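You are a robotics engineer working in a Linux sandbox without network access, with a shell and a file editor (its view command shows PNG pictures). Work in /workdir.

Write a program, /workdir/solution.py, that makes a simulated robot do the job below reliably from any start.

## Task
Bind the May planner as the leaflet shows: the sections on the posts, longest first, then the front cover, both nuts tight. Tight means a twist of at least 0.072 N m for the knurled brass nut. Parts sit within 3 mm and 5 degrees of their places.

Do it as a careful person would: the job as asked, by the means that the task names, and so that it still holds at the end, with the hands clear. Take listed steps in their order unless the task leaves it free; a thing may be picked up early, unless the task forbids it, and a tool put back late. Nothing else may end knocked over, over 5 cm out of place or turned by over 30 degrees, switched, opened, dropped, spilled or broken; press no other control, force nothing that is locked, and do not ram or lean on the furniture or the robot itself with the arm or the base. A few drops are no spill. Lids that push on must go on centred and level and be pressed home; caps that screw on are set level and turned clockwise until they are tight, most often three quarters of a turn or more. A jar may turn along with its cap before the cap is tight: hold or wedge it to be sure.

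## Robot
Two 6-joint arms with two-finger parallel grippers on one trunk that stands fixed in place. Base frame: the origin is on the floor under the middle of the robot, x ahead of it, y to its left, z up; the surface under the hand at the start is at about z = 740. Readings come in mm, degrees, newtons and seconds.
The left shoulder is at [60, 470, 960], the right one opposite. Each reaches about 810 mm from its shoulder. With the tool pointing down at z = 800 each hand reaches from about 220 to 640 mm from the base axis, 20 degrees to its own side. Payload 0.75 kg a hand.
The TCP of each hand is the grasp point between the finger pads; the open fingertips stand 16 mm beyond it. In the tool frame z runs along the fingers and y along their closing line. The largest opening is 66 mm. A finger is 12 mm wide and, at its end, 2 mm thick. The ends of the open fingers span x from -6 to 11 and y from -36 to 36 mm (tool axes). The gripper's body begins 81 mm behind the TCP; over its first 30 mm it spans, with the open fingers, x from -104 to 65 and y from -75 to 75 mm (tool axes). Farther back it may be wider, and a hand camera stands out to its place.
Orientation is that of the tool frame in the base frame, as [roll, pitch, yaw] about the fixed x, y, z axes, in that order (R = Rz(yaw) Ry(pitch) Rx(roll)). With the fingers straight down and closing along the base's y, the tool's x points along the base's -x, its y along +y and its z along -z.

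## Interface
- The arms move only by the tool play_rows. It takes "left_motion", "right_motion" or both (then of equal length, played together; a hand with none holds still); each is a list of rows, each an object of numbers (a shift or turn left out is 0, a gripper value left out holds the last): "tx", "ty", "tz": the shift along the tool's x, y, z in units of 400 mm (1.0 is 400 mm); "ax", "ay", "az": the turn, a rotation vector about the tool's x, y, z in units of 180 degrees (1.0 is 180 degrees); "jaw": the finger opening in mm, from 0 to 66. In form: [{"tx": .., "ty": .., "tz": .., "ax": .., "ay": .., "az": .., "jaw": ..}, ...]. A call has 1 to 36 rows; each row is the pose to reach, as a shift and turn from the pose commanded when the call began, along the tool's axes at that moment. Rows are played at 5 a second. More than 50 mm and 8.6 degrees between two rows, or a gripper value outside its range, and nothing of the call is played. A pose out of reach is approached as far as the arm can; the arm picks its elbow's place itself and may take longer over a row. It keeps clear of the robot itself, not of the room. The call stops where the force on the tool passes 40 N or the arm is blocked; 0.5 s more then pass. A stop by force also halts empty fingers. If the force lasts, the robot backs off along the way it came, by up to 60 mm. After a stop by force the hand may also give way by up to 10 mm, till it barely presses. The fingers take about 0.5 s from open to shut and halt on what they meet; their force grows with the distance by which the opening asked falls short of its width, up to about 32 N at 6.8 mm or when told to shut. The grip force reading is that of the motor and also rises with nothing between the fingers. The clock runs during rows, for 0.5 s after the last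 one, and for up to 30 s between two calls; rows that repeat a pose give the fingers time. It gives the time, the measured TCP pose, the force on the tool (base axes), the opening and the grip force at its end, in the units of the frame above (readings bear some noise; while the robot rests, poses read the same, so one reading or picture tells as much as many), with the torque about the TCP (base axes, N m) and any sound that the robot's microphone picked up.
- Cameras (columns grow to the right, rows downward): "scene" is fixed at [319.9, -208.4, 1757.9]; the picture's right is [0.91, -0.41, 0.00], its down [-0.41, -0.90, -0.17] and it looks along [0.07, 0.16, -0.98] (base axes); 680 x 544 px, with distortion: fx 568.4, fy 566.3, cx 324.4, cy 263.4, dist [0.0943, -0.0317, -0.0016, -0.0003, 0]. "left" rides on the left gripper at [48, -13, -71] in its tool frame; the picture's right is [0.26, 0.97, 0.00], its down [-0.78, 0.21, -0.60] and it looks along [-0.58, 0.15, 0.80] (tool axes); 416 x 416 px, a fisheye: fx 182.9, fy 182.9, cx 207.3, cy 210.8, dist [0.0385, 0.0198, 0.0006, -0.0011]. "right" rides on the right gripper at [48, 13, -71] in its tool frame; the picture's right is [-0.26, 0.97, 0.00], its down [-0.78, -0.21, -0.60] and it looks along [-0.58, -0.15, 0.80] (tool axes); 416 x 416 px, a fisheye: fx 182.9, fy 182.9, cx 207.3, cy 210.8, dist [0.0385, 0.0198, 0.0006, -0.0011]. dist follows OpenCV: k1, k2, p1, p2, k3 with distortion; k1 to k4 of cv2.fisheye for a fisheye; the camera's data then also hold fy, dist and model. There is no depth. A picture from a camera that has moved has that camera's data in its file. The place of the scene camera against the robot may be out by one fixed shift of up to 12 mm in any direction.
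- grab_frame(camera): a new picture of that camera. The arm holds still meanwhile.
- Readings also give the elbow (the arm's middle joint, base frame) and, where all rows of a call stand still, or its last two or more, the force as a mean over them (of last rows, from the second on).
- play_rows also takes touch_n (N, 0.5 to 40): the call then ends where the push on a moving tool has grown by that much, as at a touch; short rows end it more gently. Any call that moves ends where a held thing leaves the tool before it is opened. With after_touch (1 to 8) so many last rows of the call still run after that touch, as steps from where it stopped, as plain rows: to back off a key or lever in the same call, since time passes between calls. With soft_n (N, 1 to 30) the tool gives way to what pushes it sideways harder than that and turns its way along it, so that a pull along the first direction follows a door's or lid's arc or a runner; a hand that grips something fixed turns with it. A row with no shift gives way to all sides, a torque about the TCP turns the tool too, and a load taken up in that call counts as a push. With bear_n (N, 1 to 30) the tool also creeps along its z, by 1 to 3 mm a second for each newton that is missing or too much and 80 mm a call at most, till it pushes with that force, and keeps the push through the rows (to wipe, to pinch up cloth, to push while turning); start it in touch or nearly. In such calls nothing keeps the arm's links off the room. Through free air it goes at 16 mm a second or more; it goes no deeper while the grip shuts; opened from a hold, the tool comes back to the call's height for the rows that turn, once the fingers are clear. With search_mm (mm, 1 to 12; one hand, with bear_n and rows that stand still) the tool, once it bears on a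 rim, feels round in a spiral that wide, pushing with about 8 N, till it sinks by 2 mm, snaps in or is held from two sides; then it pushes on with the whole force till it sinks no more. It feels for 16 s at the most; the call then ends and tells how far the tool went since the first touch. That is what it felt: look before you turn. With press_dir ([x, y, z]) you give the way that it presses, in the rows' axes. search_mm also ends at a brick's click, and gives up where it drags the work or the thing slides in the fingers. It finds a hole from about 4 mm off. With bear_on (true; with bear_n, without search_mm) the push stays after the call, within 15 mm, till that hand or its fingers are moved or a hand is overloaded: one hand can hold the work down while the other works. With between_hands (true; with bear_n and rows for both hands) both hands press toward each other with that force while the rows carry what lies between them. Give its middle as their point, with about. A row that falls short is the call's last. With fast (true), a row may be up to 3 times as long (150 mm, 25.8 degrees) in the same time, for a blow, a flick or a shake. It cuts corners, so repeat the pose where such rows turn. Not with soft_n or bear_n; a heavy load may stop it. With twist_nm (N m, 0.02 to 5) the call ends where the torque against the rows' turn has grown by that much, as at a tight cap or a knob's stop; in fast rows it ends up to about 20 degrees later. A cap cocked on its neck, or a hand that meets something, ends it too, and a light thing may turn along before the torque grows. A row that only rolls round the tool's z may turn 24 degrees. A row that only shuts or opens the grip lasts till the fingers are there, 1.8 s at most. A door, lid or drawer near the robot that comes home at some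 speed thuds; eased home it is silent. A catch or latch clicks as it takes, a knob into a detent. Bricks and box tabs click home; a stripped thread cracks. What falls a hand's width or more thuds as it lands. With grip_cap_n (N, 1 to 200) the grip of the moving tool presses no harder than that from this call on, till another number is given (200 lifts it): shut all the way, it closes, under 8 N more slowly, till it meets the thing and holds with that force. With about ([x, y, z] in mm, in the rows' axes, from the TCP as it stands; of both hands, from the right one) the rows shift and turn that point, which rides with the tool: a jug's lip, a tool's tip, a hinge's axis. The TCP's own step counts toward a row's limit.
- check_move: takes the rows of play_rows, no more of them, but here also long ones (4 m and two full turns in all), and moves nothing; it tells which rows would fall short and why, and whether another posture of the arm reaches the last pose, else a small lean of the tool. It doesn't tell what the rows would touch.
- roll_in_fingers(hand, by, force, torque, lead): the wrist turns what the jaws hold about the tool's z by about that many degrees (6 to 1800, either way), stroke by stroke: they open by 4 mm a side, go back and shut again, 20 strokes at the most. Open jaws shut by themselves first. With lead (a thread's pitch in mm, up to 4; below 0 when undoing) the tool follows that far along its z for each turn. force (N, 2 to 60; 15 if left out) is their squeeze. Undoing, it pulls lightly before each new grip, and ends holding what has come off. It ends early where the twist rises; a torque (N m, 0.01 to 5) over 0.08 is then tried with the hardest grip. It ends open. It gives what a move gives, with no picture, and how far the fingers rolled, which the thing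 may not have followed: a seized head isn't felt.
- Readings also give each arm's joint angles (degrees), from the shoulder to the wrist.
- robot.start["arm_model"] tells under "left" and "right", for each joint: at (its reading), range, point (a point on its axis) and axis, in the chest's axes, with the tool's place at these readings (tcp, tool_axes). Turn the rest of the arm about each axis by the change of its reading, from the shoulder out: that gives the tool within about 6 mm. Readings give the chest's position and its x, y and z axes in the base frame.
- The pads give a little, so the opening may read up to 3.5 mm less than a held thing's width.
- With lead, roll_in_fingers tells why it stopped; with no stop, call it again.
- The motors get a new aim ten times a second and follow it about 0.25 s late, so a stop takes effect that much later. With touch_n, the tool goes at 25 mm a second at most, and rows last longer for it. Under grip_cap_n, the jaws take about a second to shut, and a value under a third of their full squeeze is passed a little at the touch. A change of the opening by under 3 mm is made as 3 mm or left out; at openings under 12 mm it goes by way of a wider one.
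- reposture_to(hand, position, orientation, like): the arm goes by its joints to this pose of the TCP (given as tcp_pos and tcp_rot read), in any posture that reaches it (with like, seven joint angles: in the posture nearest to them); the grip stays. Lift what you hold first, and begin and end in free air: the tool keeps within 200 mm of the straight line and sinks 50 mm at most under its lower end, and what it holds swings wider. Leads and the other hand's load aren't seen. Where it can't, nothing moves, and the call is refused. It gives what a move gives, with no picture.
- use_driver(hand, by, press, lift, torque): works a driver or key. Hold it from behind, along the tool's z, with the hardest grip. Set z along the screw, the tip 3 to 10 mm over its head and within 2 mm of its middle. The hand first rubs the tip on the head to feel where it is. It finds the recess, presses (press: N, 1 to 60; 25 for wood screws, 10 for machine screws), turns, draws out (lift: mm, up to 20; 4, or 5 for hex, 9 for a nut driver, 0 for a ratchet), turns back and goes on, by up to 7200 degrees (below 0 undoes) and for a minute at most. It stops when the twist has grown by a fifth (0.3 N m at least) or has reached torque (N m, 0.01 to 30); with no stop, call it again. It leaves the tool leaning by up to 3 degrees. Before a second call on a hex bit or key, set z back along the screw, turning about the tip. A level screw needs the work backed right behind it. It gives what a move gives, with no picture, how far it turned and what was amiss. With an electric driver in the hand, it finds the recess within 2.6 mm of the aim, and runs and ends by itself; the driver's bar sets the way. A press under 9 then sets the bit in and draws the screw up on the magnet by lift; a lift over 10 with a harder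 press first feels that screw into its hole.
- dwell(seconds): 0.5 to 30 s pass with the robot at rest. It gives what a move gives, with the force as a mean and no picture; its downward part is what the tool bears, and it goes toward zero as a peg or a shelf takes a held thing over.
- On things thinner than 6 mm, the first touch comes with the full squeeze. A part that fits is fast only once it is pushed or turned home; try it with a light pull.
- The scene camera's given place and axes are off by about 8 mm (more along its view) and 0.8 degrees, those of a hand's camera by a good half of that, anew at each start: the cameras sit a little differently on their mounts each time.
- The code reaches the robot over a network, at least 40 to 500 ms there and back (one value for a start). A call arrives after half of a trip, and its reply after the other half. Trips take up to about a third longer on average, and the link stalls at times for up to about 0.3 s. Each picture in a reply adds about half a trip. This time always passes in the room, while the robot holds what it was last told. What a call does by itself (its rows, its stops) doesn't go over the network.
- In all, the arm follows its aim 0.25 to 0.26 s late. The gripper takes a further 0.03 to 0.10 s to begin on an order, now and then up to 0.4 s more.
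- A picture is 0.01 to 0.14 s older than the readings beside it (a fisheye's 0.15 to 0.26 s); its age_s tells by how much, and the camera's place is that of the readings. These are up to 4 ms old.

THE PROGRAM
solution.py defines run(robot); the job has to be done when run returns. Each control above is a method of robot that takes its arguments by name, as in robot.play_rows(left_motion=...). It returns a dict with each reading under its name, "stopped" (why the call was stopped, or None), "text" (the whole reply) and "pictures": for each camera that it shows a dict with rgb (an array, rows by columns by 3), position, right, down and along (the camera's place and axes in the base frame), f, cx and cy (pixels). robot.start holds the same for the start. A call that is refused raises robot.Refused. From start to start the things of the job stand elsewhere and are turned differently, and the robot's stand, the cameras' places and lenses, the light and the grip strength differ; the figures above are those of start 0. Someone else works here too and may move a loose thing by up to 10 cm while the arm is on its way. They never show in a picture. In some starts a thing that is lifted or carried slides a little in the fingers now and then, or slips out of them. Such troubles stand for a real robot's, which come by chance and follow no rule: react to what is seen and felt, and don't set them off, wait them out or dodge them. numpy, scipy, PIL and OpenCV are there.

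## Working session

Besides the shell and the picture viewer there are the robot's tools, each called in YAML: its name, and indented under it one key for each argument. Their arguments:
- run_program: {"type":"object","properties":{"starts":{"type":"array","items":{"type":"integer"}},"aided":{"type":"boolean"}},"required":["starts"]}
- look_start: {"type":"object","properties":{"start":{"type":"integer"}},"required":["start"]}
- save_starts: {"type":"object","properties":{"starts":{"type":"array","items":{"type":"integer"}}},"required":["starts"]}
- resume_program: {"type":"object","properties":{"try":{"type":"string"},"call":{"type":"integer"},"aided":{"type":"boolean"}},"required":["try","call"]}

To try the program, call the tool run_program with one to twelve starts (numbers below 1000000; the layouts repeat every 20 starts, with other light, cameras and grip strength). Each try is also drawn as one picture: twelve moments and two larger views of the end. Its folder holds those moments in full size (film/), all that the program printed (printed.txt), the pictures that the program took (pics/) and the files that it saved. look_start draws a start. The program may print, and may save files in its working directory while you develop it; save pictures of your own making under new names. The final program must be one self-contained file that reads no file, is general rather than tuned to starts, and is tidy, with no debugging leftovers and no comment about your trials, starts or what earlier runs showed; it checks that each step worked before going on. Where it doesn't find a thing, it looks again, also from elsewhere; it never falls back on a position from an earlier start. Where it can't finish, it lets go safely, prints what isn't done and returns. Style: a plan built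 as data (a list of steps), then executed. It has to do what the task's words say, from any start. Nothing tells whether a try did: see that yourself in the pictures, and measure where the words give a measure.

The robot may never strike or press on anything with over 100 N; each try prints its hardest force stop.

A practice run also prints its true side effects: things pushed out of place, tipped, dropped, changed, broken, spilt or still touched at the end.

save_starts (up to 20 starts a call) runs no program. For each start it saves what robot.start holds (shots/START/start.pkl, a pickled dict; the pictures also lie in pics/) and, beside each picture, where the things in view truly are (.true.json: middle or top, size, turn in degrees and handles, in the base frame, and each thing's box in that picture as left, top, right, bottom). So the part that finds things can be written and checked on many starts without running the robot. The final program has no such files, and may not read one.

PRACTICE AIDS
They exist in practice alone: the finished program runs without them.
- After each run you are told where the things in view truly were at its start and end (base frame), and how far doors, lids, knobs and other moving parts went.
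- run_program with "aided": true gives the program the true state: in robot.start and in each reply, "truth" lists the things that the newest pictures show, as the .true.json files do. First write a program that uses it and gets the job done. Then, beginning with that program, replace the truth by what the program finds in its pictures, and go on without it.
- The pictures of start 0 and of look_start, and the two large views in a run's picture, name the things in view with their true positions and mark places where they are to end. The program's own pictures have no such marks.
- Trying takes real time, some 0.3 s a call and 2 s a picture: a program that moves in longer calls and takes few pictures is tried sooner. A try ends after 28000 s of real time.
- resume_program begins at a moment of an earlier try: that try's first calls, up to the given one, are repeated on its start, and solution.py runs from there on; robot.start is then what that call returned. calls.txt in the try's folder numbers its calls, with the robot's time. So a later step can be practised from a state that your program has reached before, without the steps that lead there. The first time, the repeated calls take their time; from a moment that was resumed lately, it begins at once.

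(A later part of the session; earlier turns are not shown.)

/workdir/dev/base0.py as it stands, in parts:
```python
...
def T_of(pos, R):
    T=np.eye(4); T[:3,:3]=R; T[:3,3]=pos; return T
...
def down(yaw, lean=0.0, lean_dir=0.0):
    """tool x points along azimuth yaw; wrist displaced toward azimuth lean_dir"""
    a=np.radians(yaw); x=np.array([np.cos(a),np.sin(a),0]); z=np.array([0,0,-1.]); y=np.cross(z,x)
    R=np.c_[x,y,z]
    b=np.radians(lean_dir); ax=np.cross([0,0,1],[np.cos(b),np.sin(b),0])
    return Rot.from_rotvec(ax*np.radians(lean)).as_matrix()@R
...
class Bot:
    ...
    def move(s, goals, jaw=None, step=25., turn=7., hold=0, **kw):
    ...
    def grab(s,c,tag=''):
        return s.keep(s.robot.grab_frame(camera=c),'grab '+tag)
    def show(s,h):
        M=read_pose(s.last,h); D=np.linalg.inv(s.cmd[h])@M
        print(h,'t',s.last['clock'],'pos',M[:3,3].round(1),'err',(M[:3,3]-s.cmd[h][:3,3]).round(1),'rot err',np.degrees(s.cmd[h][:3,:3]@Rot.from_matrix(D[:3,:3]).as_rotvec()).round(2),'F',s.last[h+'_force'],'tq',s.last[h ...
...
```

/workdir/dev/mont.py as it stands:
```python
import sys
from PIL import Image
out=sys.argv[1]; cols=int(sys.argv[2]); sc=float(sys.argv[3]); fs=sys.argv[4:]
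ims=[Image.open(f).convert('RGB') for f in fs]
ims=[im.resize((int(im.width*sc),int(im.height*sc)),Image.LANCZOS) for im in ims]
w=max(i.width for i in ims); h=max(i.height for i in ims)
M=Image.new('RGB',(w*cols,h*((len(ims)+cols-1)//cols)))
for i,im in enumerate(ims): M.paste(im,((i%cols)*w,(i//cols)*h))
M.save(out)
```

View /tmp/a.png

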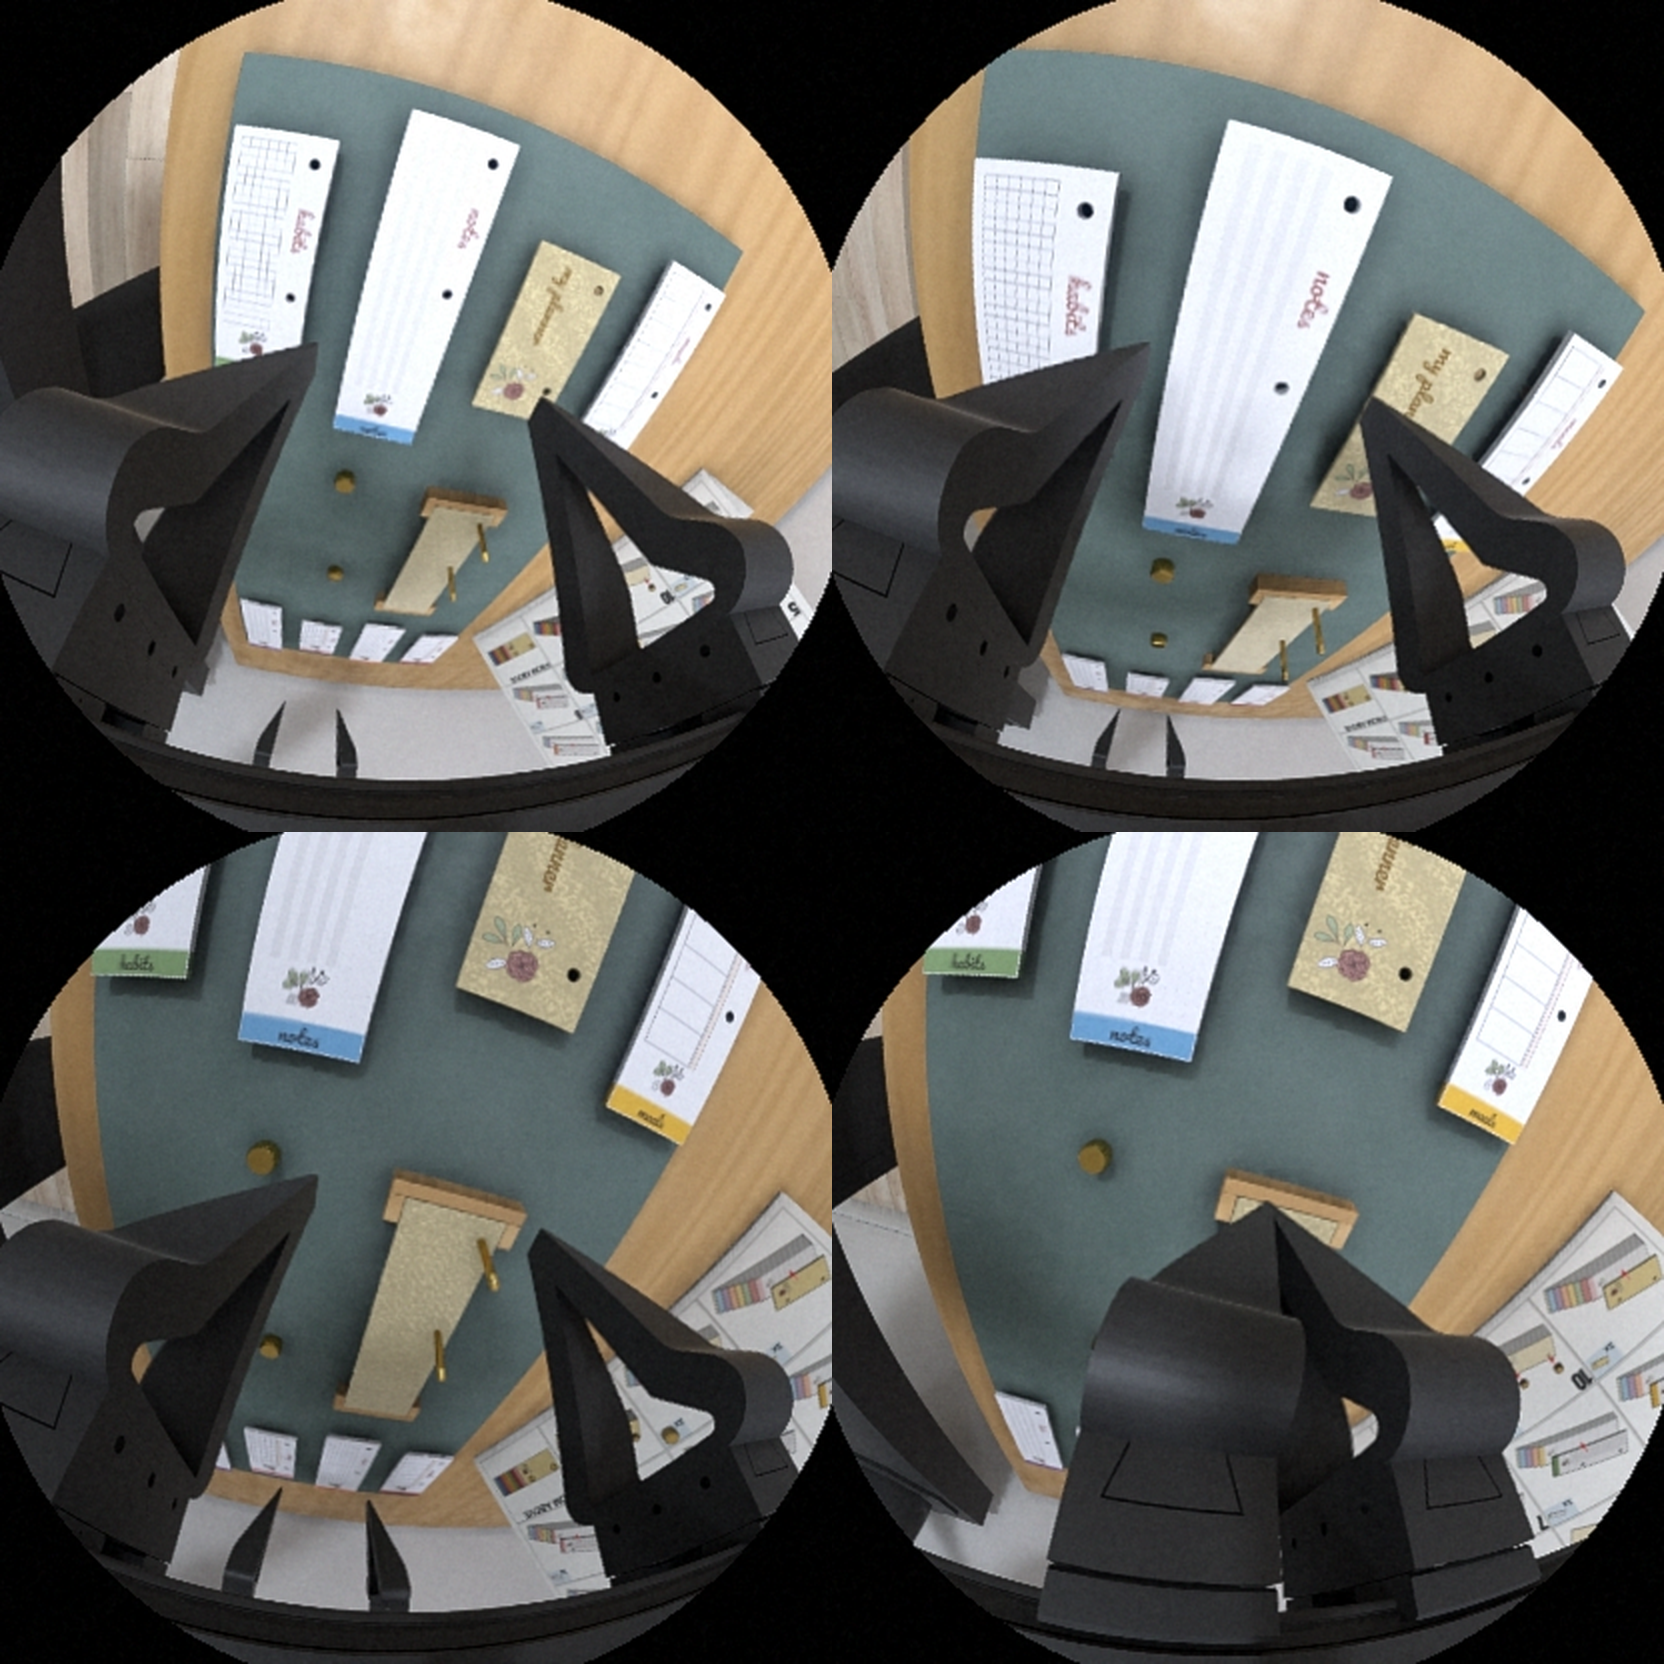

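```bash
cd /workdir; cat > dev/vis0.py <<'EOF'
import numpy as np, cv2, pickle
from scipy.spatial.transform import Rotation as Rot
from scipy.optimize import least_squares
def cam_T(p):
    R=np.c_[p['right'],p['down'],p['along']]; U,_,V=np.linalg.svd(R); T=np.eye(4); T[:3,:3]=U@V; T[:3,3]=p['position']; return T
def proj(p,T,X):
    Y=(np.asarray(X,float)-T[:3,3])@T[:3,:3]
    d=p['dist']
    if p['model']=='fisheye':
        r=np.hypot(Y[...,0],Y[...,1]); th=np.arctan2(r,Y[...,2]); t2=th*th
        s=th*(1+t2*(d[0]+t2*(d[1]+t2*(d[2]+t2*d[3]))))/np.maximum(r,1e-9)
        return np.stack([p['cx']+p['f']*s*Y[...,0],p['cy']+p['fy']*s*Y[...,1]],-1)
    x=Y[...,0]/Y[...,2]; y=Y[...,1]/Y[...,2]; r2=x*x+y*y; k=1+r2*(d[0]+r2*(d[1]+r2*d[4]))
    return np.stack([p['cx']+p['f']*(x*k+2*d[2]*x*y+d[3]*(r2+2*x*x)),p['cy']+p['fy']*(y*k+d[2]*(r2+2*y*y)+2*d[3]*x*y)],-1)
def ortho(p,T,z,x0,x1,y0,y1,s):
    xs=np.arange(x1,x0,-1/s); ys=np.arange(y1,y0,-1/s)
    X=np.stack(np.broadcast_arrays(xs[:,None],ys[None,:],z),-1)
    uv=proj(p,T,X).astype(np.float32)
    return cv2.remap(p['rgb'],uv[...,0],uv[...,1],cv2.INTER_CUBIC)
def save(fn,im): cv2.imwrite(fn,im[...,::-1])
EOF
cat > /tmp/t.py <<'EOF'
import sys; sys.path.insert(0,'dev')
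from vis0 import *
L=pickle.load(open('runs/003_start4/log.pkl','rb'))
ims=[]
for tag,cmd,r in L:
    for c,p in r['pictures'].items():
        if c=='scene': continue
        im=ortho(p,cam_T(p),762,250,630,-420,370,1.2)
        for x,y,l in [(398,230,196),(313,-280,184),(483,-280,172),(568,230,160),(313,230,148),(568,-280,136),(398,-280,124),(482.5,230,112),(490,-25,200)]:
            a=lambda x,y:(int((370-y)*1.2),int((630-x)*1.2))
            cv2.rectangle(im,a(x-27.5,y-l/2),a(x+27.5,y+l/2),(255,0,0),1)
        ims.append(im)
save('/tmp/a.png',np.vstack([np.hstack(ims[i:i+2]) for i in (0,2,4)]))
EOF
python3 /tmp/t.py; python3 -c "
from PIL import Image
a=Image.open('runs/003_start4/pics/011_left.png').crop((60,50,400,350)).resize((1360,1200),Image.BICUBIC); a.save('/tmp/b.png')"
```

```text
(no output)
```

View /tmp/a.png

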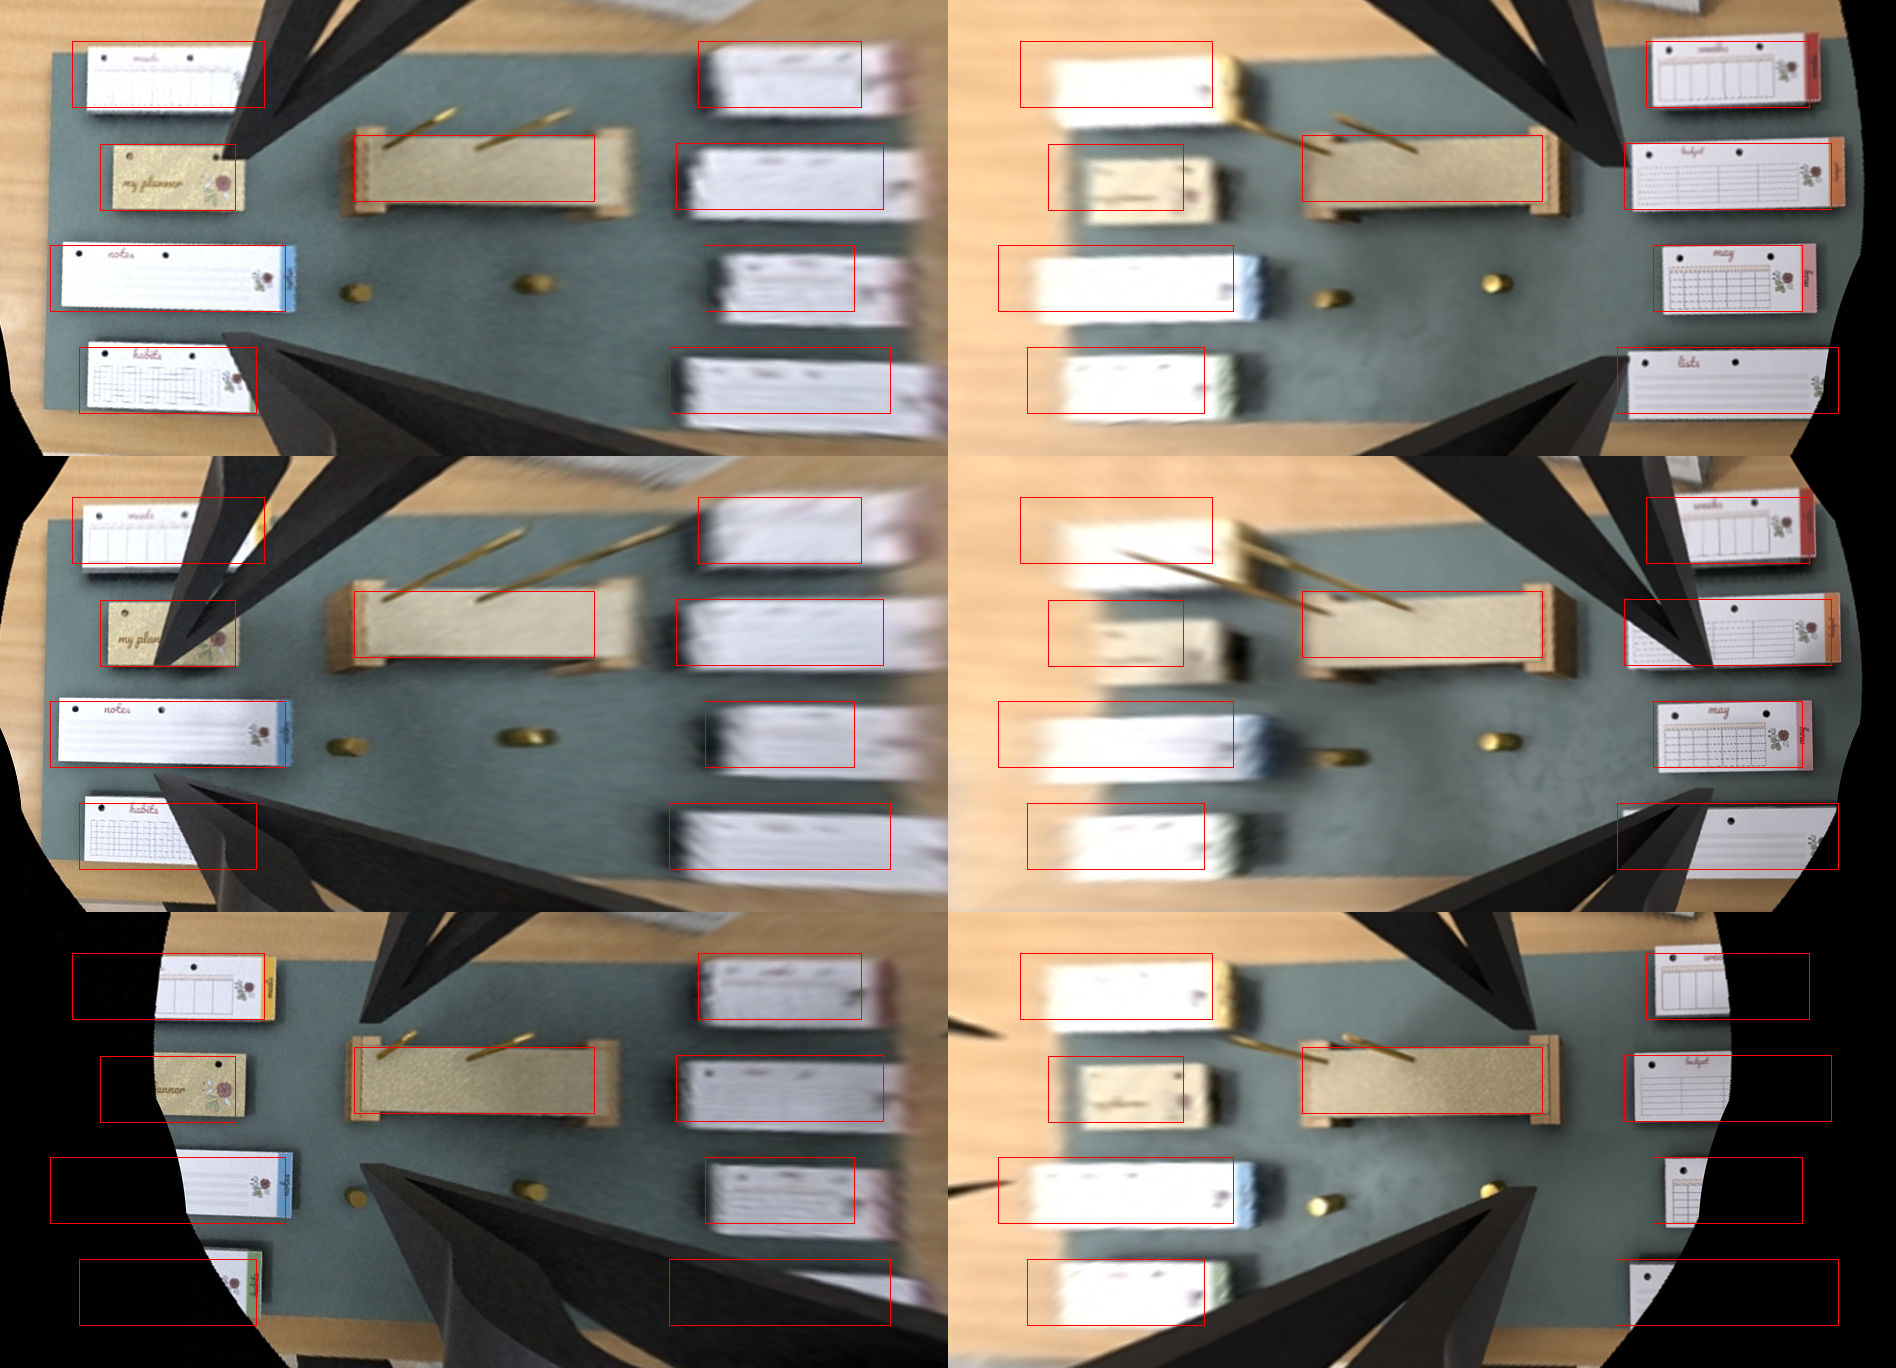

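View /tmp/b.png

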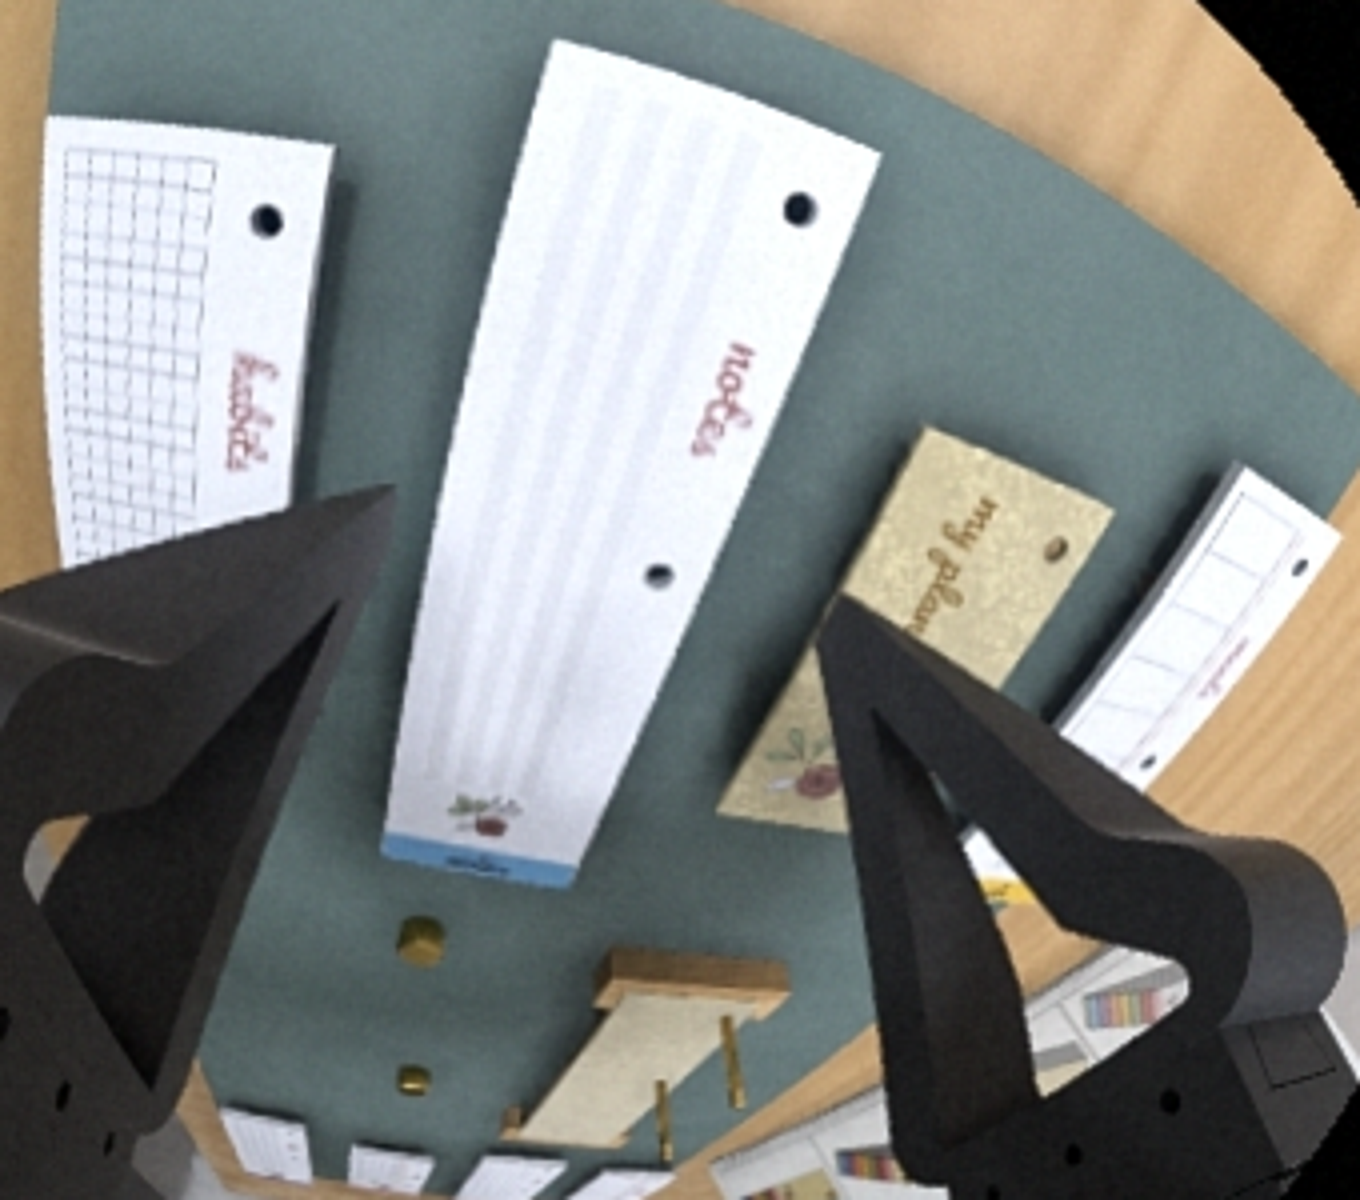

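```bash
cd /workdir; cat > dev/e2.py <<'EOF'
def run(robot):
    b=Bot(robot)
    b.move({'left':T_of((440,380,880),down(90)),'right':T_of((350,-330,950),down(-90))},jaw=0)
    b.move({'left':T_of((440,380,785),down(90))},hold=2); b.show('left')
    b.grab('left'); b.grab('scene')
    for z in (775,770,765,761,758):
        b.move({'left':T_of((440,380,z),down(90))},hold=2); b.show('left')
    b.grab('left'); b.grab('scene')
    for y in (365,355,345,335,325,315):
        r=b.move({'left':T_of((440,y,760),down(90))},hold=2,step=3); b.show('left')
        print([ (t['name'],t['centre']) for t in b.grab('scene')['truth'] if 'board' in t['name']])
        if abs(r['left_force'][1])>15: break
    b.grab('left')
    b.move({'left':T_of((440,370,770),down(90))})
    b.move({'left':T_of((440,370,870),down(90))})
    b.save()
EOF
cat dev/base0.py dev/e2.py > solution.py
```

```text
(no output)
```

run_program:
  starts: [4]
  aided: true

```text
start 4: the program ran to its end; ended at 33 s after 26 calls; force stops 0; side effects: none; picture: runs/004_start4/film.png
truly, at the start (base frame, mm): blue planner section middle [398.0, 230.0, 760.0], turned -90.0 degrees; purple planner section middle [313.0, -280.0, 760.0], turned -90.0 degrees; orange planner section middle [483.0, -280.0, 760.0], turned -90.0 degrees; yellow planner section middle [568.0, 230.0, 760.0], turned -90.0 degrees; green planner section middle [313.0, 230.0, 760.0], turned -90.0 degrees; red planner section middle [568.0, -280.0, 760.0], turned -90.0 degrees; pink planner section middle [398.0, -280.0, 760.0], turned -90.0 degrees; planner front cover middle [482.0, 230.0, 759.0], turned -90.0 degrees; knurled brass nut middle [387.0, 75.0, 755.0], turned 42.0 degrees; knurled brass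 nut middle [398.0, -73.0, 755.0], turned 161.0 degrees; binding board middle [440.0, -25.0, 752.0], turned -90.0 degrees; planner back board middle [490.0, -25.0, 781.0], turned -90.0 degrees
truly, at the end (base frame, mm): blue planner section middle [401.0, 218.0, 760.0], turned -90.0 degrees; purple planner section middle [313.0, -291.0, 760.0], turned -90.0 degrees; orange planner section middle [483.0, -292.0, 760.0], turned -90.0 degrees; yellow planner section middle [571.0, 217.0, 760.0], turned -90.0 degrees; green planner section middle [316.0, 219.0, 760.0], turned -90.0 degrees; red planner section middle [568.0, -292.0, 760.0], turned -90.0 degrees; pink planner section middle [398.0, -291.0, 760.0], turned -90.0 degrees; planner front cover middle [486.0, 218.0, 759.0], turned -90.0 degrees; knurled brass nut middle [390.0, 64.0, 755.0], turned 41.0 degrees; binding board middle [442.0, -37.0, 752.0], turned -90.0 degrees; planner back board middle [492.0, -37.0, 781.0], turned -90.0 degrees; ink pad block middle [560.0, 722.0, 752.0], turned -90.0 degrees
 377.6 777.6] err [ 2.5 -2.4  2.6] rot err [-0.8 -0.4  0.5] F [-0.2, 0.4, 0.9] tq [0.02, 0.03, 0.03] w 0.0 25.4 q [13.2, 27.1, 0.0, 110.7, 1.0, 41.6, -77.1]
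left t 9.1 pos [442.2 377.4 772.4] err [ 2.2 -2.6  2.4] rot err [-0.8 -0.4  0.4] F [0.6, 0.3, 0.8] tq [-0.02, 0.02, 0.04] w 0.0 25.4 q [13.3, 27.9, 0.0, 110.7, 1.0, 40.8, -77.1]
left t 10.5 pos [441.6 377.4 767.3] err [ 1.6 -2.6  2.3] rot err [-0.8 -0.2  0.4] F [-1.2, 1.4, 0.4] tq [0.03, 0.08, 0.04] w 0.0 25.8 q [13.3, 28.6, 0.0, 110.7, 1.0, 40.3, -77.1]
left t 11.9 pos [441.7 377.4 763.4] err [ 1.7 -2.6  2.4] rot err [-0.8 -0.2  0.4] F [0.2, 0.9, 0.7] tq [0.02, 0.02, 0.02] w 0.0 26.0 q [13.3, 29.2, 0.0, 110.7, 1.0, 39.7, -77.1]
left t 13.3 pos [442.1 377.1 761.2] err [ 2.1 -2.9  3.2] rot err [-0.8 -0.4  0.3] F [0.0, 0.2, 0.3] tq [-0.01, 0.01, 0.03] w 0.0 25.8 q [13.3, 29.5, 0.0, 110.8, 1.0, 39.2, -77.1]
left t 16.6 pos [438.5 363.9 761.1] err [-1.5 -1.1  1.1] rot err [-0.7 -0.  -0. ] F [-2.2, 1.9, 1.5] tq [0.05, 0.0, -0.01] w 0.0 26.1 q [15.4, 29.7, 0.0, 110.5, 1.0, 39.7, -75.5]
[('binding board', [440.0, -25.0, 752.0]), ('planner back board', [490.0, -25.0, 781.0])]
left t 19.1 pos [437.7 353.8 760.5] err [-2.3 -1.2  0.5] rot err [-0.7  0.1 -0.1] F [-0.8, 2.0, 1.2] tq [-0.04, -0.07, -0.03] w 0.0 26.0 q [16.7, 30.1, 0.0, 109.9, 1.0, 40.0, -74.1]
[('binding board', [440.0, -25.0, 752.0]), ('planner back board', [490.0, -25.0, 781.0])]
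left t 21.5 pos [438.5 348.6 761.1] err [-1.5  3.6  1.1] rot err [-0.4  0.3  0.4] F [-2.6, 3.3, 2.0] tq [-0.02, -0.04, 0.0] w 0.0 25.4 q [17.6, 30.3, 0.0, 109.1, 0.7, 40.7, -72.6]
[('binding board', [440.0, -25.0, 752.0]), ('planner back board', [490.0, -25.0, 781.0])]
left t 24.1 pos [438.6 348.3 761.1] err [-1.4 13.3  1.1] rot err [-0.01  0.7   1.2 ] F [-4.8, 6.2, 5.3] tq [0.07, 0.02, -0.03] w 0.0 25.3 q [17.7, 30.6, 0.0, 108.6, 0.2, 41.4, -71.3]
[('binding board', [440.0, -25.0, 752.0]), ('planner back board', [490.0, -25.0, 781.0])]
left t 26.4 pos [439.5 346.7 761.2] err [-0.5 21.7  1.2] rot err [0.49 0.91 1.8 ] F [-7.8, 11.3, 7.9] tq [0.08, 0.05, -0.05] w 0.0 26.0 q [18.1, 30.9, 0.0, 107.9, -0.3, 42.2, -69.9]
[('binding board', [440.0, -26.0, 752.0]), ('planner back board', [490.0, -26.0, 781.0])]
left t 28.9 pos [443.  335.9 761.5] err [ 3.  20.9  1.5] rot err [0.39 0.51 1.7 ] F [-3.3, 11.6, 5.0] tq [0.09, -0.04, -0.02] w 0.0 26.0 q [19.4, 31.5, 0.0, 106.6, -0.3, 42.5, -68.7]
[('binding board', [442.0, -37.0, 752.0]), ('planner back board', [492.0, -37.0, 781.0])]
```

```bash
cd /workdir; cat > /tmp/t.py <<'EOF'
import sys; sys.path.insert(0,'dev')
from vis0 import *
ims=[]
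for s in (13,8,18,2):
    p=pickle.load(open(f'shots/{s}/start.pkl','rb'))['pictures']['scene']
    im=ortho(p,cam_T(p),740,0,1100,-800,900,0.55)
    for x in range(0,1100,100):
        cv2.line(im,(0,int((1100-x)*.55)),(2000,int((1100-x)*.55)),(0,0,255),1); cv2.putText(im,str(x),(0,int((1100-x)*.55)),0,0.4,(255,0,0))
    for y in range(-800,900,100):
        cv2.line(im,(int((900-y)*.55),0),(int((900-y)*.55),2000),(0,0,255),1); cv2.putText(im,str(y),(int((900-y)*.55),12),0,0.4,(255,0,0))
    ims.append(im)
save('/tmp/a.png',np.vstack([np.hstack(ims[i:i+2]) for i in (0,2)]))
EOF
python3 /tmp/t.py; ls runs/004_start4/pics/; python3 dev/mont.py /tmp/b.png 2 2 $(ls runs/004_start4/pics/*left.png | tail -2) $(ls runs/004_start4/pics/*scene.png | tail -2)
```

```text
000_left.json
000_left.png
000_right.json
000_right.png
000_scene.json
000_scene.png
004_left.json
004_left.png
005_scene.json
005_scene.png
012_left.json
012_left.png
013_scene.json
013_scene.png
015_scene.json
015_scene.png
017_scene.json
017_scene.png
019_scene.json
019_scene.png
021_scene.json
021_scene.png
023_scene.json
023_scene.png
025_scene.json
025_scene.png
026_left.json
026_left.png
```

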